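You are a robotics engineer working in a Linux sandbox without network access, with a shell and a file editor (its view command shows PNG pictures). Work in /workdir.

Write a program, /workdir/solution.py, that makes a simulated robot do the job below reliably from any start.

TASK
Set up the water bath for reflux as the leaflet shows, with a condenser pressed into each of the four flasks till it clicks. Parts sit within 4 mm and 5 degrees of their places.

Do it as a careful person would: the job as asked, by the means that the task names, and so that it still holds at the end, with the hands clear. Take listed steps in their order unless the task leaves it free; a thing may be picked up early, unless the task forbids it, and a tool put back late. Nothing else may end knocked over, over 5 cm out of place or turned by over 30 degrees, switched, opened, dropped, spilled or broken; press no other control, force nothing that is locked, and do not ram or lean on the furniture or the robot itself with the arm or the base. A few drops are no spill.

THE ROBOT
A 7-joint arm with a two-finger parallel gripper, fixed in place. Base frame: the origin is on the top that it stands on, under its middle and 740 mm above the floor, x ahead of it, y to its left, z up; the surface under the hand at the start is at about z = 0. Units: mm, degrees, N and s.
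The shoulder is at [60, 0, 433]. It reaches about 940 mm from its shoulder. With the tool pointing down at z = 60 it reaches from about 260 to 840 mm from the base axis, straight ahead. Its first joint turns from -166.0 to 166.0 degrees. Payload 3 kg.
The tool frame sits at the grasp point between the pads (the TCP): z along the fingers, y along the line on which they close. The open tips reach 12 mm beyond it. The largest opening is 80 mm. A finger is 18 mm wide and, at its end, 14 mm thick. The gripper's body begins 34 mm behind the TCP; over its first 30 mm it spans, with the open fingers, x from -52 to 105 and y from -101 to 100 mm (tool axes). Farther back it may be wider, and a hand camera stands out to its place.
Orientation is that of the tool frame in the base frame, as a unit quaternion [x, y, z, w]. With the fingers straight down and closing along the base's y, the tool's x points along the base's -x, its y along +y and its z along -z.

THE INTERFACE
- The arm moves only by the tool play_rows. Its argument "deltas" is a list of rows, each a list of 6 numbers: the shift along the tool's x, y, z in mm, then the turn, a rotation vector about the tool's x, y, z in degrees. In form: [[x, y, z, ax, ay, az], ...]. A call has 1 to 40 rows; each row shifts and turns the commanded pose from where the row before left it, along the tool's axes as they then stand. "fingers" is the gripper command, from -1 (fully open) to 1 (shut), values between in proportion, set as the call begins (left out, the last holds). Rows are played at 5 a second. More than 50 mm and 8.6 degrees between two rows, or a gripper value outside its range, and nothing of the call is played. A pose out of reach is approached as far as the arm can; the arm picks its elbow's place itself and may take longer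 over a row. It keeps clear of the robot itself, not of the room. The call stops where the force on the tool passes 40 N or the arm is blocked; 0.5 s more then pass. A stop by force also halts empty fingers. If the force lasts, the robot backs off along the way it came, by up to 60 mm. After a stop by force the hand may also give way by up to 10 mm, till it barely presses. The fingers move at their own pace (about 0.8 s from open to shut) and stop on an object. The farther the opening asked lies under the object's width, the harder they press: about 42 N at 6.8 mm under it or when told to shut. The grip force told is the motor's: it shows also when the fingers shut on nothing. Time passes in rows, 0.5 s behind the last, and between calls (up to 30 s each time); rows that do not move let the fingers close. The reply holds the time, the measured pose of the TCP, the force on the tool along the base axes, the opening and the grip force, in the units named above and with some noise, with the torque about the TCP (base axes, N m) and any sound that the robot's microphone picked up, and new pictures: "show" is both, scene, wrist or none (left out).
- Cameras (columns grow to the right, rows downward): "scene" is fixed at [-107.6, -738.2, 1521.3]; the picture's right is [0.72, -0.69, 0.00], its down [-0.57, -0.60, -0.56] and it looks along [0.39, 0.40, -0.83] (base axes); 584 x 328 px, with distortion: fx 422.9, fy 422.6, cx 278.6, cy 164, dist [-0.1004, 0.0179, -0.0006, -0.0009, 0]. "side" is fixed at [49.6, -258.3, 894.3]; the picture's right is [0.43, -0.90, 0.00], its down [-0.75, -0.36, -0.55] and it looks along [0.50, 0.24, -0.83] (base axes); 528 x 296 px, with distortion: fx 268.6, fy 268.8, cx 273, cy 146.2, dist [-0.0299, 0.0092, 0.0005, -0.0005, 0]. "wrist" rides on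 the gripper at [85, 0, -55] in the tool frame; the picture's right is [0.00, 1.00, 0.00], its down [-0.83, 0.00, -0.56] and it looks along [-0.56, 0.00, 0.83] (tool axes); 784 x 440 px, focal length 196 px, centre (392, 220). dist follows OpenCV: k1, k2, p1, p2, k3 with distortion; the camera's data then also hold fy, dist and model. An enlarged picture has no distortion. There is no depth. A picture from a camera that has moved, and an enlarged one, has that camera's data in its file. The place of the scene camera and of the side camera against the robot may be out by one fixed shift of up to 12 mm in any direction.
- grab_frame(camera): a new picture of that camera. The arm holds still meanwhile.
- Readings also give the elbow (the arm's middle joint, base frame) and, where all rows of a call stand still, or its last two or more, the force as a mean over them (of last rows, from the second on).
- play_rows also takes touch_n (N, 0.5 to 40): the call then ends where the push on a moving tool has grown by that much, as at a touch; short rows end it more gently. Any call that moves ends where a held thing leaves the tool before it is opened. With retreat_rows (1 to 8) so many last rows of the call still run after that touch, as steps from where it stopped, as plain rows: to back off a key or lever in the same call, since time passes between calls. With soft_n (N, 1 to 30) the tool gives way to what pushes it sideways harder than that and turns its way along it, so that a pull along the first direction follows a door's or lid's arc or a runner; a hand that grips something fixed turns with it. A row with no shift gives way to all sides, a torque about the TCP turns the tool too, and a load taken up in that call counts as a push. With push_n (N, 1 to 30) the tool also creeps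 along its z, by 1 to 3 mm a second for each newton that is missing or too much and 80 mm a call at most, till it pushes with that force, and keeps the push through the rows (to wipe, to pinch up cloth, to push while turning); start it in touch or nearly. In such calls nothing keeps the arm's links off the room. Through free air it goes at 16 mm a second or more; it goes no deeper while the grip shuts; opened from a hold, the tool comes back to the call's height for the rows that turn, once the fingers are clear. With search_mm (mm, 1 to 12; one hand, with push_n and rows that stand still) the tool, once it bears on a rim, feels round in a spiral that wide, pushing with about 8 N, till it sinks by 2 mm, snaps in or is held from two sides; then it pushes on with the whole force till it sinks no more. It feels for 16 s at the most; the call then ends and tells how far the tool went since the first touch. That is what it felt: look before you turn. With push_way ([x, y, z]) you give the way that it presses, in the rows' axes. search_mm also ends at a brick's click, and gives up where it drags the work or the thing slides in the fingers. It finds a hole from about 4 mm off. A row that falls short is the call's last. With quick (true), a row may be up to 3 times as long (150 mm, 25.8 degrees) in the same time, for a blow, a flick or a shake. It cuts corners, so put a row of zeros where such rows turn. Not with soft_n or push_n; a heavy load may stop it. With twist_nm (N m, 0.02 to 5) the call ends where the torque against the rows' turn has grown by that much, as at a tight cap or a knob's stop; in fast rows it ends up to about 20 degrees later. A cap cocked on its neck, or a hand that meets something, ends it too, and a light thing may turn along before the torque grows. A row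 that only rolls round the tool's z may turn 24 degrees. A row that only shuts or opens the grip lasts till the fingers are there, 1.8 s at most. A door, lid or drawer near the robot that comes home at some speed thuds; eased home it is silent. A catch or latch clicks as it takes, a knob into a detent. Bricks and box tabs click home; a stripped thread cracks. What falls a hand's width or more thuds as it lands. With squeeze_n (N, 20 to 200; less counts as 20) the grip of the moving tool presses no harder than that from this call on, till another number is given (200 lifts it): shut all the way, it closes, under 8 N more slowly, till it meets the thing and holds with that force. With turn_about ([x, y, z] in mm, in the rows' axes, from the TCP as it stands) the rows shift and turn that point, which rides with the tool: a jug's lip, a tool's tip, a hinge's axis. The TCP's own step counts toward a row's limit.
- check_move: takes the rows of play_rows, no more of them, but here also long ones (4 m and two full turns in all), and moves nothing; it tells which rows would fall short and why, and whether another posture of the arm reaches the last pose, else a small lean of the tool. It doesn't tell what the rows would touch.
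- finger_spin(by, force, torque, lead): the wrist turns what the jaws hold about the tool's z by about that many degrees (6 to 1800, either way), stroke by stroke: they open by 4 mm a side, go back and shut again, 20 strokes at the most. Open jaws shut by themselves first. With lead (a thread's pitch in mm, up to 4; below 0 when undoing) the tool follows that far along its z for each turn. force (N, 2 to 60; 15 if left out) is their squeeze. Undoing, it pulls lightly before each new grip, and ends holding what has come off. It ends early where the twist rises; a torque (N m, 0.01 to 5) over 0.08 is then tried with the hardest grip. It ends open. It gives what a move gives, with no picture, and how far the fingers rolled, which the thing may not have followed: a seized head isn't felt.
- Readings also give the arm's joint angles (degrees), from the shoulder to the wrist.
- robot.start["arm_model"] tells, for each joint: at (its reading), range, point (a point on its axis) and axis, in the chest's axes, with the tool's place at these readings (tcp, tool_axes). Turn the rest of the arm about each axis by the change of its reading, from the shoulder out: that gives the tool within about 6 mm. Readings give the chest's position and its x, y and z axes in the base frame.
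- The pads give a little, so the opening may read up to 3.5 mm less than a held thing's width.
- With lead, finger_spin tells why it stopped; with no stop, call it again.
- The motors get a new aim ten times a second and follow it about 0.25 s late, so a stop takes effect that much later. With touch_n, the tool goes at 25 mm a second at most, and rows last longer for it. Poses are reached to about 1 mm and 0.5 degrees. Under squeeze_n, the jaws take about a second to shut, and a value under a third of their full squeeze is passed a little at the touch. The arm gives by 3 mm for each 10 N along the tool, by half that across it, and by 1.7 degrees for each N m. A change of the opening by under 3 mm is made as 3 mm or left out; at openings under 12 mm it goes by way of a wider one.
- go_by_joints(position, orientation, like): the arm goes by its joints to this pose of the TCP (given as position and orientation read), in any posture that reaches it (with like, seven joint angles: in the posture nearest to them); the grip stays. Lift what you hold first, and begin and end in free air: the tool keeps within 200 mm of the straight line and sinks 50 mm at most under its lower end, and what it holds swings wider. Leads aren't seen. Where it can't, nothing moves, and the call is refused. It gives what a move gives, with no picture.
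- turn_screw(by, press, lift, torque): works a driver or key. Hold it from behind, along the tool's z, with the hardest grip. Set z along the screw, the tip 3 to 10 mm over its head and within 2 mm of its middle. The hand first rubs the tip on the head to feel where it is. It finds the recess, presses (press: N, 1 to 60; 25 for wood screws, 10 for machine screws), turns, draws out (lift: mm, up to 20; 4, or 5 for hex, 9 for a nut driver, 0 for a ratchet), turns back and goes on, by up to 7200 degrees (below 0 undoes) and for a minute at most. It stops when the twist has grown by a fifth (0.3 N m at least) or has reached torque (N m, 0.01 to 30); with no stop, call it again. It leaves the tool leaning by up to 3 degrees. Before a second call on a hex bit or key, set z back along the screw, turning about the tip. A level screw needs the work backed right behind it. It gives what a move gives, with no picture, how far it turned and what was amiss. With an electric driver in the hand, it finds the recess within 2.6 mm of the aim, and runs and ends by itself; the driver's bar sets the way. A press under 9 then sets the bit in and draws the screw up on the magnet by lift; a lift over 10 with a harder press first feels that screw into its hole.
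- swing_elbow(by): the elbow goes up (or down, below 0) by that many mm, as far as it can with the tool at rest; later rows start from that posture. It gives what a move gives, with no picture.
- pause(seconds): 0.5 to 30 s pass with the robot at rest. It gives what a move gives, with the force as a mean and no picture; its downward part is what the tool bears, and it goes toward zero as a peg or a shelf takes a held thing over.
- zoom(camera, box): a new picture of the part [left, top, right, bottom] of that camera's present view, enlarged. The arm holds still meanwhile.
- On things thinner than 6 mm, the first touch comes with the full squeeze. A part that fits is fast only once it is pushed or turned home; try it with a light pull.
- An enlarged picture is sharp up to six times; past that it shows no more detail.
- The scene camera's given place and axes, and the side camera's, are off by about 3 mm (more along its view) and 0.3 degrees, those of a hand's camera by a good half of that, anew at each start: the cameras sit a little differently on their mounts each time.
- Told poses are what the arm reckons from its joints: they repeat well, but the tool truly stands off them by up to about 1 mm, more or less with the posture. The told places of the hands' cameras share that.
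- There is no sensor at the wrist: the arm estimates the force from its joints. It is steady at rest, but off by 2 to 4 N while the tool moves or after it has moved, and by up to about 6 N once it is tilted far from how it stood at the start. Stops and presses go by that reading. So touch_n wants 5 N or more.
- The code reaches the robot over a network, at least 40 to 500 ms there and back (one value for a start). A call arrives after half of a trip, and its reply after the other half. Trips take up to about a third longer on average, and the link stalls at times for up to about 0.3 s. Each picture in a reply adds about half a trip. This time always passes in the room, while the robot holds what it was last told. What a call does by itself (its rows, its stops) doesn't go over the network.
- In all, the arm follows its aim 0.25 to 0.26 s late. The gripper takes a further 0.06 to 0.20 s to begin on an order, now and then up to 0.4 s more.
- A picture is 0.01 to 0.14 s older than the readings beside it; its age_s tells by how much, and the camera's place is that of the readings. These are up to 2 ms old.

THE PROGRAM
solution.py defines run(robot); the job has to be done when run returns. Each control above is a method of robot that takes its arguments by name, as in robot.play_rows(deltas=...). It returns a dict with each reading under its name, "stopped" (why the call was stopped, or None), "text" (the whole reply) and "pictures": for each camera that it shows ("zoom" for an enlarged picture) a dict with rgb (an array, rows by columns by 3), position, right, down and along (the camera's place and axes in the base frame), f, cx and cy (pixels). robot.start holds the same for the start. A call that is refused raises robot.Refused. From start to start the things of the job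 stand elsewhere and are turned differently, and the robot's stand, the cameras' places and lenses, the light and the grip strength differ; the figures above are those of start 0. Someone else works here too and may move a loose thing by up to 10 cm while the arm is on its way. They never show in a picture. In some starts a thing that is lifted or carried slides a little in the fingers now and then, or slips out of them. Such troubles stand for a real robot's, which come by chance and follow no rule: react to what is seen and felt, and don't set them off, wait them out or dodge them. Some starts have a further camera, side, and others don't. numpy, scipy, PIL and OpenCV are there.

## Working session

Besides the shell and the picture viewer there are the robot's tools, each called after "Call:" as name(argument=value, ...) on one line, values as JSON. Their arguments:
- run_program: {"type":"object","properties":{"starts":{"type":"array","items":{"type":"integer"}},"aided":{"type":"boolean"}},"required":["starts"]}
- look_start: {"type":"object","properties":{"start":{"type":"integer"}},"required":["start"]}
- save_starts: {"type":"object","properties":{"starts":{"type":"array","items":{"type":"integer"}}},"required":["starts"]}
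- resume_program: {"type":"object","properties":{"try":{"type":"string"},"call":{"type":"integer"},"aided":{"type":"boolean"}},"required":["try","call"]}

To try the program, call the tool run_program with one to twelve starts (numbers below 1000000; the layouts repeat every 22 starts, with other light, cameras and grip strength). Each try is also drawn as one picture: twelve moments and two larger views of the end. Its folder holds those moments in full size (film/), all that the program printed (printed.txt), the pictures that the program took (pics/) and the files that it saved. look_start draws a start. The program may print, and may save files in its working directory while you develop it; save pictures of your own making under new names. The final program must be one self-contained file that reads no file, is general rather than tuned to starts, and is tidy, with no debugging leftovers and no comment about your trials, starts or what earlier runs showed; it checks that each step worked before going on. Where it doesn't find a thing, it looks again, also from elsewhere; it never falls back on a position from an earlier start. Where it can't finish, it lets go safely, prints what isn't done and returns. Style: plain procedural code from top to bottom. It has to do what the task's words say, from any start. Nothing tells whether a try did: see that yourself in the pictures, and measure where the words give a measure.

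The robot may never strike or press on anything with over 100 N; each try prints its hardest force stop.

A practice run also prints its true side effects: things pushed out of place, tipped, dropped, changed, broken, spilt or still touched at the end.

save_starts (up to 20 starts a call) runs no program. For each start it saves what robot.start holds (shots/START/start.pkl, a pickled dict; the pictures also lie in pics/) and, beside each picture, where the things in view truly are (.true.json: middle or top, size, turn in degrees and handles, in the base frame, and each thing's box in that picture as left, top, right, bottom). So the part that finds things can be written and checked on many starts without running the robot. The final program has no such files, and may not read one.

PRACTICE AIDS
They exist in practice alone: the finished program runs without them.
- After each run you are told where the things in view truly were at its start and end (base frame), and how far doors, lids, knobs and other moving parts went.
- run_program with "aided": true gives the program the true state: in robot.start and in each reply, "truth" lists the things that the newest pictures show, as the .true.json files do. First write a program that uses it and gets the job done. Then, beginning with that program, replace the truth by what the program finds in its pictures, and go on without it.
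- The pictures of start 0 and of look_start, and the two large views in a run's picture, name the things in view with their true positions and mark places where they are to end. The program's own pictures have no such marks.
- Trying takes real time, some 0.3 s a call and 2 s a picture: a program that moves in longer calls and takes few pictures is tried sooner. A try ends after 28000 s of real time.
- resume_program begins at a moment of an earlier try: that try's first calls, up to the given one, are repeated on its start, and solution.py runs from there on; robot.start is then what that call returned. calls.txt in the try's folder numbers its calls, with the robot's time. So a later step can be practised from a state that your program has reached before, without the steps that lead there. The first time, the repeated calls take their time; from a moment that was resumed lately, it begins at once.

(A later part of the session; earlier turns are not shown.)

```bash
cd /workdir; cat dev/p3_arm.py dev/p4_move.py dev/p5_stock.py
```

```text
# ---------------------------------------------------------------- the arm and what is in its way

SHOULDER = np.array([60.0, 0.0, 433.0])
LINKS = [(0, 333, 0), (0, 0, -90), (0, 316, 90), (82.5, 0, 90), (-82.5, 384, -90), (0, 0, 90), (88, 0, 90)]
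FLANGE = 207.0                               # from the last joint to the tool's origin
JOINT_SIGN = np.array([1, 1, 1, -1, 1, -1, 1])
JOINT_ZERO = np.array([0, 0, 0, 0, 0, 180, 45])
JOINT_LOW = np.array([-160, -62, -80, 31, -110, -29, -204])        # the ranges that are used
JOINT_HIGH = np.array([160, 97, 80, 171, 110, 170, 114])
# Balls round the forearm and the wrist: the link, the middle in its frame, the radius.
ARM_BALLS = np.array([
    (3, 0, 0, 30, 62), (3, -82, 90, 0, 60), (4, 0, 0, -220, 62), (4, 0, 55, -170, 46), (4, 0, 80, -110, 34),
    (4, 0, 88, -55, 36), (4, 0, 0, 0, 57), (4, 0, 40, 0, 54), (4, 0, 80, 0, 53), (5, 44, 10, 0, 52),
    (5, 88, 0, 0, 50), (5, 88, 35, 0, 50), (6, 0, 0, 75, 47), (6, 40, 40, 82, 32), (6, 58, 58, 82, 28)], float)
# The bench and the robot's stand, in the form of SOLIDS: plate, pedestal, foot, column and pole.
STAND = [(0, 0, 2000, 2000, -50, 0), (-25, 38, 177, 170, 68, 100), (0, 0, 112, None, 0, 68),
         (5, 0, 105, 98, 100, 240), (60, 0, 76, None, 100, 500), (-150, 150, 35, None, 100, 1500)]


def link_frames(joints):
    """The frames of the seven links and of the tool, for an array of postures."""
    angles = joints * JOINT_SIGN + JOINT_ZERO
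    frames = [level_frame(60, 0, 100)]
    for i, (a, d, twist) in enumerate(LINKS):
        fixed = frame([a, 0, 0], turn(0, twist)) @ level_frame(0, 0, d)
        frames.append(frames[-1] @ fixed @ frame(np.zeros((len(joints), 3)), turn(2, angles[:, i])))
    return np.stack(frames[1:] + [frames[-1] @ level_frame(0, 0, FLANGE, 135)], 1)


def solve_joints(joints, tools, rounds):
    """Moves each posture, as little as may be, till the tool is at its frame. Tells which got
    there with a steady wrist: one that is both straight and twisted may flip over."""
    joints = np.clip(joints, JOINT_LOW, JOINT_HIGH).astype(float)
    for left in range(rounds, -1, -1):
        frames = link_frames(joints)
        tool = frames[:, 7]
        twist = Rotation.from_matrix(tools[:, :3, :3] @ np.swapaxes(tool[:, :3, :3], 1, 2)).as_rotvec()
        error = np.c_[tools[:, :3, 3] - tool[:, :3, 3], 200 * twist]
        there = np.linalg.norm(error, axis=1) < 0.7
        if not left or there.all():
            return joints, there & ((np.abs(joints[:, 5]) > 15) | (np.abs(joints[:, 4]) < 25))
        axes = frames[:, :7, :3, 2] * JOINT_SIGN[:, None]
        slopes = np.concatenate([np.cross(axes, tool[:, None, :3, 3] - frames[:, :7, :3, 3]), 200 * axes], -1)
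        for _ in range(2):
            pull = np.linalg.solve(np.swapaxes(slopes, 1, 2) @ slopes + 40 * np.eye(6), error[..., None])
            step = np.degrees(slopes @ pull)[..., 0]
            slopes = slopes * ~(((joints >= JOINT_HIGH) & (step > 0)) | ((joints <= JOINT_LOW) & (step < 0)))[..., None]
        step *= np.minimum(1, 20 / (np.abs(step).max(1, keepdims=True) + 1e-9))
        joints = np.clip(joints + step, JOINT_LOW, JOINT_HIGH)


def bearing(points):
    """The direction of points from the shoulder."""
    return np.degrees(np.arctan2(points[..., 1], points[..., 0] - SHOULDER[0]))


def radius_of(points):
    """The level distance of points from the shoulder."""
    return np.hypot(points[..., 0] - SHOULDER[0], points[..., 1])


def yaws_at(point, step):
    """The yaws that the wrist can take at a point."""
    return bearing(np.asarray(point, float)) + np.arange(-105, 196, step)


def postures(poses, swing=0.0):
    """Postures with the elbow up, swung to one side by about `swing`; and which poses they reach."""
    seeds = np.zeros((len(poses), 7))
    far = np.clip((radius_of(poses) - 300) / 550, 0, 1)
    seeds[:, 0] = bearing(poses) - 0.6 * swing * (1 - far)
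    seeds[:, 1] = 5 + 55 * far
    seeds[:, 2] = swing
    seeds[:, 3] = 145 - 75 * far
    seeds[:, 4] = -swing * far
    seeds[:, 5] = 35
    seeds[:, 6] = bearing(poses) - poses[:, 3]
    return solve_joints(seeds, tool_frame(poses), 30)


def strain(joints):
    """A cost for postures that are twisted or near the ends of the joints."""
    room = np.minimum(joints - JOINT_LOW, JOINT_HIGH - joints)
    cramped = np.maximum(1 - room / [15, 12, 15, 18, 30, 15, 20], 0)
    return 14 * (cramped ** 2).sum(1) + 0.06 * np.abs(joints[:, [2, 4]]).sum(1)


def block_points(x, y, z, pitch=9.0):
    """Points on the faces of a block, given by its ranges."""
    ticks = [np.linspace(a, b, int(np.ceil(abs(b - a) / pitch)) + 1) for a, b in (x, y, z)]
    points = np.stack(np.meshgrid(*ticks), -1).reshape(-1, 3)
    return points[np.isclose(points[..., None], np.array([x, y, z], float)).any((1, 2))]


def hand_points(gap):
    """Points on the hand, in the tool's frame: body, side box, camera with its bracket, fingers."""
    body = block_points((-1, 1), (-102, 102), (-34, -100))
    body = np.vstack([body, block_points((-0.5, 0.5), (-102, 102), (-34, -34))])
    body[:, 0] *= np.interp(-body[:, 2], [34, 100], [20, 32])
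    camera = carry_points(CAMERA_IN_TOOL, block_points((-14, 14), (-14, 14), (-25, 0)))
    blocks = [body, block_points((-53, -31), (-16, 16), (-43, -80)), camera,
              block_points((30, 75), (-7, 7), (-70, -92), 14)]
    for s in (-1, 1):
        blocks.append(block_points((-9, 9), (s * gap / 2, s * (gap / 2 + 14)), (12, -8)))
        blocks.append(block_points((-10, 10), (s * (gap / 2 + 6), s * (gap / 2 + 26)), (-17, -34)))
    return np.vstack(blocks)


def part_points(kind):
    """Points on a part, in its own frame."""
    points = []
    for x, y, a, b, foot, top in SOLIDS[kind]:
        if b is None:
            heights = np.linspace(foot, top, int((top - foot) / 15) + 2)
            points += [heading(np.arange(0, 360, 30.0)) * a + [x, y, z] for z in heights]
        else:
            points.append(block_points((x - a, x + a), (y - b, y + b), (foot, top), 12.0))
    return np.vstack(points)


def solids_of(things, stand=True):
    """The solids of some things, as (frame, solid)."""
    solids = [(np.eye(4), solid) for solid in STAND] if stand else []
    return solids + [(thing["place"], solid) for thing in things for solid in SOLIDS[thing["kind"]]]


def clearance(points, solids, radii=0.0, enough=40.0):
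    """For each set of points or balls (sets x points x 3), its least distance to the solids."""
    flat = points.reshape(-1, 3)
    radii = np.broadcast_to(radii, points.shape[:2]).ravel()
    least = np.full(len(flat), enough)
    low = flat[:, 2] - radii
    for place, (x, y, a, b, foot, top) in solids:
        middle = place[:3, 3] + place[:3, :3] @ [x, y, (foot + top) / 2]
        size = np.hypot(a, b or 0) + (top - foot) / 2 * abs(1 - place[2, 2] ** 2) ** 0.5 + enough + radii.max()
        near = np.flatnonzero(low < middle[2] + (top - foot) / 2 + a * abs(1 - place[2, 2] ** 2) ** 0.5 + enough)
        near = near[(np.abs(flat[near, :2] - middle[:2]) < size).all(1)]
        local = np.abs((flat[near] - middle) @ place[:3, :3])
        if b is None:
            out = np.c_[np.hypot(local[:, 0], local[:, 1]) - a, local[:, 2] - (top - foot) / 2]
        else:
            out = local - [a, b, (top - foot) / 2]
        distance = np.linalg.norm(np.maximum(out, 0), axis=1) + np.minimum(out.max(1), 0)
        least[near] = np.minimum(least[near], distance - radii[near])
    return least.reshape(points.shape[:2]).min(1)


def hand_clearance(poses, gap, solids):
    return clearance(carry_points(tool_frame(poses), hand_points(gap)), solids)


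def arm_clearance(joints, solids):
    frames = link_frames(joints)[:, ARM_BALLS[:, 0].astype(int)]
    middles = (frames[..., :3, :3] @ ARM_BALLS[:, 1:4, None])[..., 0] + frames[..., :3, 3]
    return clearance(middles, solids, ARM_BALLS[:, 4])


def along(waypoints, step, turn_step):
    """Poses along straight legs between waypoints, without the first."""
    poses = []
    for a, b in zip(waypoints, waypoints[1:]):
        a, b = np.asarray(a, float), np.asarray(b, float)
        n = int(max(np.linalg.norm(b[:3] - a[:3]) / step, np.linalg.norm(b[3:] - a[3:]) / turn_step)) + 1
        poses.append(np.linspace(a, b, n + 1)[1:])
    return np.vstack(poses)


def follow(joints, waypoints):
    """The postures that the arm takes along a way, or None where it cannot follow."""
    taken = [np.asarray(joints, float)]
    for pose in along(waypoints, 25, 10):
        solved, there = solve_joints(taken[-1][None], tool_frame(pose[None]), 8)
        if not there[0] or np.abs(solved[0] - taken[-1]).max() > 35:
            return None
        taken.append(solved[0])
    return np.array(taken)


def raised(pose, by):
    return np.asarray(pose, float) + [0, 0, by, 0, 0]


def at_height(pose, z):
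    return np.r_[pose[:2], z, pose[3:]]


# ---------------------------------------------------------------- moving and looking


class Trouble(Exception):
    """A step has not worked."""


class OutOfReach(Trouble):
    """The hand cannot get to a part."""


class Hopeless(Exception):
    """The job cannot be finished."""


def call(job, control, **arguments):
    """Uses one of the robot's controls."""
    try:
        return getattr(job["robot"], control)(**arguments)
    except job["robot"].Refused as why:
        raise Trouble(f"{control} was refused: {why}")


def heed(job, reply):
    """Takes note of a reply's readings."""
    job["reply"] = reply
    job["tool"] = frame(reply["position"], Rotation.from_quat(reply["orientation"]).as_matrix())
    job["joints"] = np.array(reply["joint angles"], float)
    job["clicks"] += any(word in str(reply.get("heard")) for word in ("snap", "click"))
    return reply


def true_pose(job):
    """The pose that the hand is at, with its yaw counted as the wrist has turned."""
    tool = job["tool"]
    yaw = np.degrees(np.arctan2(-tool[0, 1], tool[1, 1]))
    near = job["pose"][3] if "pose" in job else bearing(tool[:3, 3]) - job["joints"][6]
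    return np.r_[tool[:3, 3], near + wrap(yaw - near), np.degrees(np.arctan2(tool[:3, 2] @ heading(yaw), -tool[2, 2]))]


def rows_along(start, poses):
    """The rows that take the tool from the frame `start` through some poses."""
    frames = [start] + list(tool_frame(poses))
    steps = [np.linalg.inv(a) @ b for a, b in zip(frames, frames[1:])]
    return [np.r_[s[:3, 3], Rotation.from_matrix(s[:3, :3]).as_rotvec(degrees=True)].tolist() for s in steps]


def travel(job, waypoints, speed=200.0, **options):
    """Moves the hand through waypoints. Returns why it was stopped, or None."""
    poses = along([job["pose"]] + list(waypoints), speed / 5, min(7.5, speed / 16))
    for first in range(0, len(poses), 40):
        batch = poses[first:first + 40]
        reply = heed(job, call(job, "play_rows", deltas=rows_along(job["aim"], batch), **options))
        job["pose"], job["aim"] = batch[-1], tool_frame(batch[-1])
        if reply["stopped"] or np.linalg.norm(job["tool"][:3, 3] - batch[-1, :3]) > 12:
            job["pose"], job["aim"] = true_pose(job), job["tool"]
            return reply["stopped"] or "the arm fell short"
    return None


def glide(job, waypoints, speed=200.0, **options):
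    """Moves the hand through free air and lets it come to rest."""
    stopped = travel(job, list(waypoints) + [waypoints[-1]], speed, **options)
    if stopped:
        raise Trouble(stopped)


def set_jaws(job, gap):
    """A jolt can halt the fingers, so the order is repeated till it has run through."""
    for _ in range(3):
        if not travel(job, [job["pose"]], fingers=1 - gap / 40):
            return


def in_reach(job, waypoints):
    rows = rows_along(job["aim"], along([job["pose"]] + list(waypoints), 70, 20))
    return "every row is in reach" in call(job, "check_move", deltas=rows[:40])["text"]


def swing_to(job, pose, joints):
    """Goes from one high pose to another by the joints."""
    tool = tool_frame(pose)
    reply = heed(job, call(job, "go_by_joints", position=tool[:3, 3].tolist(), like=np.asarray(joints).tolist(),
                           orientation=Rotation.from_matrix(tool[:3, :3]).as_quat().tolist()))
    job["pose"], job["aim"] = np.array(pose, float), tool
    if reply["stopped"]:
        job["pose"], job["aim"] = true_pose(job), job["tool"]
        raise Trouble(reply["stopped"])


def snap(job, points=None):
    """A picture from the wrist camera: the whole view, or enlarged as far as shows the points."""
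    if points is None:
        raw = call(job, "grab_frame", camera="wrist")["pictures"]["wrist"]
    else:
        lens = job["lens"]
        pixels = project(dict(lens, camera=job["tool"] @ CAMERA_IN_TOOL @ job["mount"]), np.asarray(points, float))[0]
        whole = np.array(lens["hidden"].shape[::-1], float)
        low, high = np.clip(pixels.min(0) - 4, 0, whole), np.clip(pixels.max(0) + 4, 0, whole)
        half = whole / 2 * np.clip(((high - low) / whole).max(), 1 / 6, 0.95)
        middle = np.clip((low + high) / 2, half, whole - half)
        raw = call(job, "zoom", camera="wrist", box=np.r_[middle - half, middle + half].tolist())["pictures"]["zoom"]
    picture = develop(raw, job["white"], job["mount"], job["bloom"])
    hide_hand(picture, job["reply"]["finger_gap"])
    return picture


def patch(point, half):
    return box_corners(-half, half, -half, half, 0, 0) + point


def view(job, target, slant, yaw=None, height=HIGH):
    """Takes the camera to where it sees a point `slant` degrees from the vertical, looking
    towards `yaw` if that is given and can be done."""
    choices = np.meshgrid(yaws_at(target, 15), [0, -12, -24, 12], slant + np.array([0, 10, 20, -12]))
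    yaws, tilts, slants = (choice.ravel() for choice in choices)
    poses = np.c_[np.zeros((len(yaws), 2)), np.full(len(yaws), height), yaws, tilts]
    eyes = (tool_frame(poses) @ CAMERA_IN_TOOL)[:, :3, 3]
    back = (eyes[:, 2] - target[2]) * np.tan(np.radians(slants))
    poses[:, :2] = (target - back[:, None] * heading(yaws) - eyes)[:, :2]
    joints, there = postures(poses)
    cost = strain(joints) + np.abs(tilts) * 0.2 + np.abs(slants - slant) * 0.5
    cost += np.maximum(np.abs(slants - tilts - 22) - 14, 0)
    cost += np.abs(joints - job["joints"]).max(1) * 0.04 if yaw is None else np.abs(wrap(yaws - yaw)) * 0.5
    there &= hand_clearance(poses, 80, solids_of([])) > 20
    for i in np.flatnonzero(there)[np.argsort(cost[there])][:4]:
        try:
            swing_to(job, poses[i], joints[i])
            return heed(job, call(job, "pause", seconds=0.5))
        except Trouble:
            continue
    raise Trouble("no place to look from is in reach")


# ---------------------------------------------------------------- knowing where things are

LOOSE = {"holder": 1, "rack": 1, "cover": 1, "flask": 4, "ring": 4}       # what stands on the bench
# Points of the bench to look at, in the bath's frame.
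BENCH = [(-260, 0, 0), (290, -40, 0), (0, -190, 0), (260, -200, 0), (260, 120, 0),
         (-240, -170, 0), (-240, 130, 0), (430, -60, 0), (-400, 0, 0)]


def new_thing(kind, place, **more):
    """A thing on the bench. It later gets its `home` in the bath and its `hold` in the tool's frame."""
    return {"kind": kind, "place": place, "done": False, "failures": 0, **more}


def things_of(job, kind, done=None):
    return [thing for thing in job["things"] if thing["kind"] == kind and done in (None, thing["done"])]


def apart(a, b):
    """The level distance between two frames."""
    return np.linalg.norm(a[:2, 3] - b[:2, 3])


def behind_others(job, picture, part):
    """The picture, with all other things as what may hide a part."""
    others = [thing for thing in job["things"] if thing["kind"] != "leaflet" and thing is not part]
    return dict(picture, solids=solids_of(others))


def find_bath(job):
    """Finds the bath, and from it how the wrist camera sits on its mount."""
    ahead = bearing(job["pose"])
    for side in (0, 45, -45, 90, -90, 135, -135):
        middle = SHOULDER * [1, 1, 0] + 520 * heading(ahead + side)
        try:
            view(job, middle, 15, ahead + side, 480)
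            found = detect(snap(job), "bath", middle, 400)
            if found:
                return study_bath(job, found[0][1])
        except Trouble:
            continue
    raise Trouble("the bath was not found")


def study_bath(job, bath):
    """Measures the bath from all four sides. Its frame has the blue label at -y."""
    top = bath[:3, 3] + [0, 0, RIM]
    pictures = []
    for side in (0, 90, 180, 270):
        view(job, top, 30, yaw_of(bath) + side)
        pictures.append(snap(job, patch(top, 130)))
        if side in (0, 180):
            high = job["pose"]
            glide(job, [np.r_[top[:2], 270, high[3], -10]])
            pictures.append(snap(job, patch(top, 130)))
            glide(job, [high])
    mount, bloom, bath, agree = calibrate(pictures, bath)
    blue = label_side(pictures, bath)
    note(job, "bath", place=bath, agree=agree, blue=blue, mount=mount[:3, 3], bloom=bloom)
    if agree < 0.5 or abs(blue) < 0.02:
        raise Trouble("this is not the bath")
    job["mount"], job["bloom"] = mount, bloom
    job["bath"] = bath @ level_frame(0, 0, 0, 180 * (blue < 0))
    job["things"] += [new_thing(kind, job["bath"], done=True) for kind in ("bath", "leaflet")]


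def in_bath(job, place):
    return apart(place, job["bath"]) < 125


def follow_holder(job, holder):
    """Puts what stands in the holder at its slots."""
    if not things_of(job, "condenser"):
        job["things"] += [new_thing(kind, holder["place"], slot=level_frame(x, 0, foot)) for kind, x, foot in SLOTS]
    for thing in job["things"]:
        if "slot" in thing and not in_bath(job, thing["place"]):
            thing["place"] = holder["place"] @ thing["slot"]


def is_vacant(job, kind, place):
    """Whether a part could stand at a place on the bench."""
    footprint = carry_points(place, part_points(kind) * [0.8, 0.8, 0] + [0, 0, 3])
    solids = solids_of([thing for thing in job["things"] if thing["kind"] != "leaflet"], stand=False)
    return clearance(footprint[None], solids)[0] > 0 and not in_bath(job, place)


def take_stock(job, picture, centre, half):
    """Brings the list of things that wait on the bench up to date with a picture."""
    for thing in list(job["things"]):
        if thing["kind"] in LOOSE and not thing["done"] and np.abs(thing["place"][:2, 3] - centre[:2]).max() < half:
            place, score, shown = refine(behind_others(job, picture, thing), thing["kind"], thing["place"], 5)
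            if shown > 0.6 and score > 0.85 * SEARCH[thing["kind"]][4]:
                thing["place"] = place
            elif shown > 0.8:
                job["things"] = [other for other in job["things"] if other is not thing]
    for kind, count in LOOSE.items():
        for score, place in detect(picture, kind, centre, half) if len(things_of(job, kind, True)) < count else ():
            if (len(things_of(job, kind)) < count or score > 0.8) and is_vacant(job, kind, place):
                job["things"].append(new_thing(kind, place))
    for holder in things_of(job, "holder")[-1:]:
        follow_holder(job, holder)
    note(job, "stock", centre=centre, half=half)


def look_at(job, point, slant=24):
    """Looks at the bench round a point and takes stock there."""
    view(job, point, slant)
    take_stock(job, snap(job, patch(point, 220)), point, 240)


def look_round(job, slant=24):
    """Looks at the bench on all sides of the bath till every part is accounted for."""
    for point in carry_points(job["bath"], BENCH):
        if all(len(things_of(job, kind)) >= count for kind, count in LOOSE.items()):
            return
        try:
            look_at(job, point, slant)
        except Trouble:
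            continue
```

```bash
cd /workdir; cat dev/p3b_plan.py
```

```text
# ---------------------------------------------------------------- planning a part's way

HIGH = 385.0                                 # the fingers clear everything from this height on
PAD = 3.0                                    # the pads' middle lies this far beyond the tool's origin
STANDOFF = 60.0                              # a part is looked at from this far over its grip
FIRST_LIFT = 1.5                             # a part is lifted this far before it is eased aside
# For each kind: its width where it is held, the jaws' opening round it, the heights at which it
# can be held (the best first), the lift that frees it, how far it may lean in the hand, and the
# height over its goal at which it is looked at in the hand.
HOLD = {"rack": dict(width=16, gap=44, heights=(60, 66), free=10, lean=4, hover=104),
        "flask": dict(width=28, gap=54, heights=(89, 93, 97), free=10, lean=12, hover=104),
        "cover": dict(width=20, gap=44, heights=(26, 30), free=10, lean=4, hover=62),
        "ring": dict(width=44, gap=62, heights=(20, 22), free=10, lean=12, hover=120),
        "thermometer": dict(width=7, gap=26, heights=(156, 162, 169, 176), free=62, lean=12, hover=75),
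        "condenser": dict(width=18, gap=38, heights=(153, 158, 164), free=36, lean=12, hover=75),
        "neck": dict(width=28, gap=42, heights=(87, 95), free=10, lean=90, hover=50),
        "belly": dict(width=60, gap=78, heights=(20, 10), free=10, lean=90, hover=50)}


def grip_poses(place, grips):
    """The hand's poses on a part. A grip is (yaw, tilt, the height of the pads on the
    part, how far they stop short of its axis)."""
    yaws, tilts, heights, short = np.asarray(grips, float).T
    poses = np.c_[place[:3, 3] - (short * np.sign(tilts))[:, None] * heading(yaws), yaws, tilts]
    poses[:, :3] += heights[:, None] * place[:3, 2] - PAD * tool_frame(poses)[:, :3, 2]
    return poses


def rate(kind, place, grips, solids):
    """The costs of grips on a part at a place, endless where they cannot be had, and their postures."""
    poses, gap = grip_poses(place, grips), HOLD[kind]["gap"]
    cost, best, room = np.full(len(poses), np.inf), np.zeros((len(poses), 7)), np.full(len(poses), np.nan)
    cramp = 0.4 * np.maximum(350 - radius_of(tool_frame(poses)[:, :3] @ [0, 0, -FLANGE, 1]), 0)
    for swing in (0, 35, -35):
        left = np.flatnonzero(~(room < -1.5))
        if not len(left):
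            break
        joints, there = postures(poses[left], swing)
        left, joints = left[there], joints[there]
        new = left[np.isnan(room[left])]
        if len(new):
            own = hand_clearance(poses[new], gap, [(place, solid) for solid in SOLIDS[kind]])
            room[new] = np.where(own > 0.8, hand_clearance(poses[new], gap, solids), -np.inf)
        if len(left):
            least = np.minimum(room[left], arm_clearance(joints, solids) - 3)
            price = strain(joints) + cramp[left] + 0.02 * np.abs(poses[left, 4]) * np.maximum(25 - joints[:, 5], 0)
            price = np.where(least >= -1.5, price + 160 / np.maximum(least + 3, 1), np.inf)
            better = price < cost[left]
            cost[left[better]], best[left[better]] = price[better], joints[better]
    return cost, best


def room_at(poses, points, solids):
    """The clearance of points that ride with the tool, for each pose."""
    return clearance(carry_points(tool_frame(poses), points), solids)


def passable(joints, way, points, solids, margin):
    """Whether the arm can follow a way with room to spare."""
    if room_at(along(way, 12, 5), points, solids).min() < margin:
        return False
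    taken = follow(joints, way)
    if taken is None:
        return False
    room = arm_clearance(taken, solids)
    return room.min() > min(margin, room[0] - 2)


def climb(pose, joints, points, solids):
    """Ever higher ways from a pose, each with its last posture: straight up, or aside where that is barred."""
    around = [np.array((x, y, 0)) for x in (-1, 0, 1) for y in (-1, 0, 1) if x or y]
    steps = around + [2 * step + (0, 0, 2) for step in around + [np.zeros(3, int)]]
    spin = turn(2, bearing(pose))
    room = min(room_at(pose[None], points, solids)[0], arm_clearance(joints[None], solids)[0])
    queue, seen, top = [(0.0, [pose], joints, np.zeros(3, int), room)], set(), -np.inf
    for _ in range(120):
        if not queue or top > 500:
            return
        queue.sort(key=lambda entry: -entry[0])
        cost, way, joints, cell, room = queue.pop()
        if way[-1][2] > top:
            top = way[-1][2]
            yield way, joints
        new = np.array([step for step in steps if tuple(cell + step) not in seen])
        if not len(new):
            continue
        seen.update(tuple(cell + step) for step in new)
        poses = way[-1] + np.c_[10 * new @ spin.T, np.zeros((len(new), 2))]
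        solved, there = solve_joints(np.tile(joints, (len(new), 1)), tool_frame(poses), 8)
        rooms = np.min([room_at(poses, points, solids), room_at((poses + way[-1]) / 2, points, solids),
                        arm_clearance(solved, solids)], 0)
        for i in np.flatnonzero(there & (rooms > min(7, room - 1.5)) & (np.abs(solved - joints).max(1) < 20)):
            straight = len(way) > 1 and np.allclose(np.cross(way[-1][:3] - way[-2][:3], poses[i, :3] - way[-1][:3]), 0)
            queue.append((cost + 0.5 * np.hypot(*new[i, :2]) - new[i, 2] + 4 / max(rooms[i], 4),
                          way[:len(way) - straight] + [poses[i]], solved[i], cell + new[i], max(room, rooms[i])))


def way_in(kind, pose, joints, solids):
    """The open hand's way from on high down to over a grip, the posture that it starts from,
    and the one that it reaches the grip with."""
    points, over = hand_points(HOLD[kind]["gap"]), raised(pose, STANDOFF)
    margin = min(8, room_at(pose[None], points, solids)[0] - 1.5, arm_clearance(joints[None], solids)[0] - 4)
    if passable(joints, [pose, over], points, solids, margin):
        for way, top in climb(over, follow(joints, [pose, over])[-1], points, solids):
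            if way[-1][2] >= HIGH:
                taken = follow(top, way[::-1] + [pose])
                if taken is not None and arm_clearance(taken, solids).min() > margin:
                    return way[::-1], top, taken[-1]
                break
    return None, None, None


def ease(part, solids):
    """The shift along the bench that gets a part out from under or against what stands beside it."""
    points = carry_points(part["place"], part_points(part["kind"]))
    if points[:, 2].min() > 3:
        return np.zeros(3)
    shifts = np.vstack([np.zeros(3)] + [far * heading(np.arange(0, 360, 22.5)) for far in (5, 10, 15)])
    room = clearance(points + shifts[:, None], solids[1:], enough=7.0)
    return shifts[np.argmax(room - 0.3 * np.linalg.norm(shifts, axis=1))]


def way_across(part, start, end, joints, solids):
    """The lowest way on which a part gets from its place to over the hand's pose `end`."""
    kind = part["kind"]
    held = carry_points(np.linalg.inv(tool_frame(start)) @ part["place"], part_points(kind))
    points = np.vstack([hand_points(HOLD[kind]["width"]), held])
    eased = raised(start, FIRST_LIFT) + np.r_[ease(part, solids), 0, 0]
    clear, over = raised(eased, HOLD[kind]["free"]), raised(end, HOLD[kind]["hover"])
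    taken = follow(joints, [start, eased, clear])
    for way, top in climb(clear, taken[-1], points, solids) if taken is not None else ():
        cross = [at_height(over, max(way[-1][2], over[2])), over]
        if (passable(top, way[-1:] + cross[:1], points, solids, 24)
                and room_at(along(cross, 12, 5), points, solids).min() > 5):
            return [raised(start, FIRST_LIFT), eased] + way + cross
    return None


def upright_way(things, part, goal, pose, joints):
    """The way to over a goal for a round part that has swung in the jaws, with the hand tilted
    so that it hangs upright there. None where there is none."""
    solids, yaws = solids_of([thing for thing in things if thing is not part]), yaws_at(goal[:3, 3], 15)
    tilt = pose[4] + np.degrees(np.arcsin(part["place"][:3, 2] @ heading(pose[3])))
    height = (np.linalg.inv(part["hold"]) @ [0, 0, PAD, 1])[2]
    grips = np.c_[yaws, np.tile([tilt, height, 0], (len(yaws), 1))]
    cost = rate(part["kind"], goal, grips, solids)[0] + 0.03 * np.abs(yaws - pose[3])
    ends = grip_poses(goal, grips)[np.argsort(cost)[:np.isfinite(cost).sum()]]
    return next(filter(None, (way_across(part, pose, end, joints, solids) for end in ends)), None)


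def pairings(part, goal, tilt, solids):
    """The grips of one tilt that serve both at a part's place and at a goal, as (cost, grip at
    the place, grip at the goal, posture at the place)."""
    kind, place = part["kind"], part["place"]
    heights = HOLD[kind]["heights"]
    yaws = yaws_at(place[:3, 3], 15 if tilt < 15 else 6)
    shorts = (0, 5) if tilt > 15 else 0
    grips = np.stack(np.meshgrid(yaws, sorted({tilt, -tilt}), heights, shorts, indexing="ij"), -1).reshape(-1, 4)
    take, joints = rate(kind, place, grips, solids)
    take += 0.5 * tilt + 0.3 * (grips[:, 1] < -15) * tilt + 6 * np.searchsorted(heights, grips[:, 2]) + grips[:, 3]
    if kind in ROUND:
        swivel = wrap(bearing(goal[:3, 3]) - bearing(place[:3, 3]))
        turning = 0.03 * np.abs(yaws[:, None] - yaws)
    else:
        swivel = wrap(yaw_of(goal) - yaw_of(place), 180 if kind == "rack" else 360)
        turning = np.where(np.eye(len(yaws)), 0, np.inf)
    ends = grips + [swivel, 0, 0, 0]
    put = np.full(len(ends), np.inf)
    needed = np.tile(np.isfinite(take).reshape(len(yaws), -1).any(0), len(yaws))
    if needed.any():
        put[needed] = rate(kind, goal, ends[needed], solids)[0]
    total = put.reshape(1, len(yaws), -1) + turning[..., None]
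    cost = take + total.min(1).ravel()
    end_yaws = (yaws + swivel)[total.argmin(1).ravel()]
    return [(cost[i], grips[i], np.r_[end_yaws[i], grips[i, 1:]], joints[i]) for i in np.flatnonzero(np.isfinite(cost))]


def plan_for(part, grip, joints, goal, end_grip, solids):
    """The whole way of hand and part for a grip and its posture, or None where there is none."""
    start, end = grip_poses(part["place"], [grip])[0], grip_poses(goal, [end_grip])[0]
    down, top, joints = way_in(part["kind"], start, joints, solids)
    across = down and way_across(part, start, end, joints, solids)
    return across and {"grip": grip, "down": down, "joints": top, "start": start, "across": across, "goal": goal}


def plans(things, part, goal):
    """Ways to take a part to a goal, the best first. Grips like one that has been tried fall behind."""
    solids = solids_of([thing for thing in things if thing is not part])
    options = []
    for tilt in (0, 7, 14, 19, 23, 27, 30, 33, 37, 41, 46, 51, 56, np.inf):
        for _ in range(3 if tilt < np.inf else 40):
            options.sort(key=lambda option: -option[0])
            if not options or options[-1][0] > 0.5 * tilt + 32:
                break
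            _, grip, end_grip, joints = options.pop()
            plan = plan_for(part, grip, joints, goal, end_grip, solids)
            if plan:
                yield plan
            options = [(cost + 4 * (abs(other[0] - grip[0]) < 20), other, *rest) for cost, other, *rest in options]
        if tilt < np.inf:
            options += pairings(part, goal, tilt, solids)


def fallen_grips(kind, place):
    """The grips across a flask on its side. With the first half, the camera looks towards its mouth."""
    middle = bearing(place[:3, 3]) + 45
    yaws = middle + wrap(yaw_of(place) + np.array([90, 270]) - middle)
    choices = np.meshgrid(yaws, np.arange(-56, 57, 7), HOLD[kind]["heights"], 0, indexing="ij")
    return np.stack(choices, -1).reshape(-1, 4)


def has_room(place, solids):
    """Whether a flask can be set down at a place on the bench."""
    return clearance(carry_points(place, part_points("flask"))[None], solids[1:])[0] > 10


def standing_ends(spots, solids):
    """For each grip on a fallen flask's neck, the best way to stand it on one of some spots, as
    (cost, goal, grip at the goal)."""
    grips = fallen_grips("neck", np.eye(4))
    grips[:, 1] += np.repeat([TOPPLE, -TOPPLE], len(grips) // 2)
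    ends = [(np.inf, None, None)] * len(grips)
    for spot in spots:
        yaws = yaws_at(spot, 20)
        for i in np.flatnonzero(np.abs(grips[:, 1]) < 85) if has_room(frame(spot), solids) else ():
            choices = np.c_[yaws, np.tile(grips[i, 1:], (len(yaws), 1))]
            cost = rate("neck", frame(spot), choices, solids)[0] + 0.5 * abs(grips[i, 1])
            best = cost.argmin()
            if cost[best] < ends[i][0]:
                ends[i] = cost[best], level_frame(*spot, yaws[best] + 90), choices[best]
    return ends


def lying_goals(spots, standing, solids):
    """Where a flask could lie so that it can be stood up from there, as (cost, goal), the best first."""
    goals = []
    for spot in spots:
        for yaw in range(0, 360, 30):
            goal = lying(level_frame(*spot, yaw) @ level_frame(0, -44, 0))
            if has_room(goal, solids):
                cost = rate("neck", goal, fallen_grips("neck", goal), solids)[0] + [end[0] for end in standing]
                goals.append((cost.min(), goal))
    return sorted((goal for goal in goals if np.isfinite(goal[0])), key=lambda goal: goal[0])


def righting_plans(things, flask, spots):
    """Ways to stand a fallen flask on one of some spots; after them, ways to lay it where that can be done."""
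    kind, solids = flask["kind"], solids_of(things)
    grips = fallen_grips(kind, flask["place"])
    take, joints = rate(kind, flask["place"], grips, solids)
    if not np.isfinite(take).any():
        return
    standing = standing_ends(spots, solids)

    def cheapest(ends, count):
        cost = take + [end[0] for end in ends]
        return (plan_for(flask, grips[i], joints[i], *ends[i][1:], solids)
                for i in np.argsort(cost)[:count] if np.isfinite(cost[i]))

    if kind == "neck":
        yield from filter(None, cheapest(standing, 6))
    for _, goal in lying_goals(spots, standing, solids)[:8]:
        end_grips = fallen_grips(kind, goal)
        put = rate(kind, goal, end_grips, solids)[0] + 0.2 * np.abs(grips[:, 1])
        yield from filter(None, cheapest([(cost, goal, grip) for cost, grip in zip(put, end_grips)], 3))


# ---------------------------------------------------------------- planning a push
# Points and directions on the bench are complex numbers here.

ROD = 11.0                                   # radius of a condenser's foot, which does the pushing
APEX = 186.0                                 # a fallen flask rolls round a point this far along its axis
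# A fallen flask from above, as discs. Its foot is at 0 and its mouth towards 1.
DISC_MIDDLES = np.array([11 - 20j, 11, 11 + 20j, 32, 55, 75, 96])
DISC_RADII = np.array([11, 11, 11, 25, 18, 14, 15])
# Where the rod can touch it. Pushed from the side it rolls, pushed from an end it slides.
TOUCHES = np.array([32 + 38j, 32 - 38j, 75 + 26j, 75 - 26j, -ROD, 111 + ROD])
ROLLS = np.array([1, -1, 1, -1, 0, 0]) / 160
SLIDES = np.array([0, 0, 0, 0, 1, -1])
STROKES = np.arange(-10, 200, 5.0)           # how far the rod has gone since it touched


def distance_map(solids, centre, z):
    """The distances to some solids at a height round a point, as a function."""
    ticks = np.arange(-400, 401, 2.0)
    x, y = np.meshgrid(centre.real + ticks, centre.imag + ticks, indexing="ij")
    room = clearance(np.c_[x.ravel(), y.ravel(), np.full(x.size, z)][:, None], solids, enough=125.0).reshape(x.shape)

    def look_up(points):
        offsets = (points - centre).real, (points - centre).imag
        return room[tuple(np.clip(np.rint(offset / 2) + 200, 0, 400).astype(int) for offset in offsets)]

    return look_up


def pushed(feet, axes, obstacles):
    """What each touch and stroke does to fallen flasks. Returns their new feet and axes, and
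    where there is room and reach for that."""
    spins = np.exp(1j * ROLLS[:, None] * STROKES)
    feet = feet[..., None, None] + axes[..., None, None] * (APEX * (1 - spins) + SLIDES[:, None] * STROKES)
    axes = axes[..., None, None] * spins
    rods = feet + axes * TOUCHES[:, None]
    room = (obstacles(feet[..., None] + axes[..., None] * DISC_MIDDLES) - DISC_RADII).min(-1)
    free = (STROKES <= 0) | (room > np.minimum(room[..., STROKES == 0], 0) - 3)
    free &= (obstacles(rods) > ROD + 4) & (np.abs(rods - SHOULDER[0]) < 995)
    return feet, axes, np.logical_and.accumulate(free, -1) & (STROKES > 10)


def strokes(things, place, bath):
    """Pushes that leave a fallen flask's neck easier to get at, at once or after one more, as
    (start, end), the best first."""
    solids = solids_of(things)[1:]
    foot, axis = np.array(complex(*place[:2, 3])), np.array(np.exp(1j * np.angle(complex(*place[:2, 2]))))
    low, tall = distance_map(solids, foot, 5.0), distance_map(solids, foot, 60.0)

    def merit(feet, axes):
        necks = feet + 90 * axes
        front = ((feet + 35 * axes - complex(*bath[:2, 3])) / complex(*bath[:2, 1])).real
        return (tall(necks) + np.minimum(low(necks), 45) + np.minimum(front + 150, 0) - 300 * (front < -230)
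                - np.maximum(np.abs(np.abs(necks - SHOULDER[0]) - 530) - 200, 0))

    feet, axes, free = pushed(foot, axis, low)
    *later, still_free = pushed(feet, axes, low)
    one = np.where(free, merit(feet, axes) - 0.05 * STROKES, -np.inf)
    two = np.where(still_free, merit(*later) - 0.05 * STROKES, -np.inf).max((2, 3)) - 0.05 * STROKES
    gains = np.where(free & (two > one.max() + 20), (one + two) / 2, one) - merit(foot, axis)
    rods = feet + axes * TOUCHES[:, None]
    return [(rods[i, 0], rods[i, gains[i].argmax()]) for i in np.argsort(-gains.max(1)) if gains[i].max() > 3]


def push_way(things, place, bath, hold, pose, joints):
    """The hand's way from a high pose down, along a stroke and back, when it holds a condenser upright.
    The condenser leans out as far as the stroke needs it to."""
    solids, flask = solids_of(things), [(place, solid) for solid in SOLIDS["flask"]]
    points = np.vstack([hand_points(HOLD["condenser"]["width"]), carry_points(hold, part_points("condenser"))])
    choices = np.meshgrid((0, 25, -25, 50, -50, 90, -90, 130, 155, 180), (0, 15, 30, 45))
    yaws, leans = (choice.ravel() for choice in choices)
    tilts = pose[4] + np.where(yaws > 90, -leans, leans)
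    for first, last in strokes(things, place, bath):
        ahead = np.angle(first - SHOULDER[0], deg=True)
        run_up = 0.5 * leans * (first - last) / abs(first - last)
        start, end = (np.c_[feet.real, feet.imag, 9 + 0.18 * leans, ahead + yaws, tilts]
                      for feet in (first + run_up, np.full(len(yaws), last)))
        for poses in (start, end):
            poses[:, :3] -= tool_frame(poses)[:, :3, :3] @ hold[:3, 3]
        fits = postures(start)[1] & (room_at(start, points, solids + flask) > 4) & (room_at(end, points, solids) > 4)
        for a, b in zip(start[fits][:4], end[fits]):
            way = [at_height(a, pose[2]), a, b, b + 8 * (a - b) / np.linalg.norm(a - b), at_height(b, pose[2]), pose]
            if passable(joints, [pose] + way, points, solids, 4):
                return way
    return None
```

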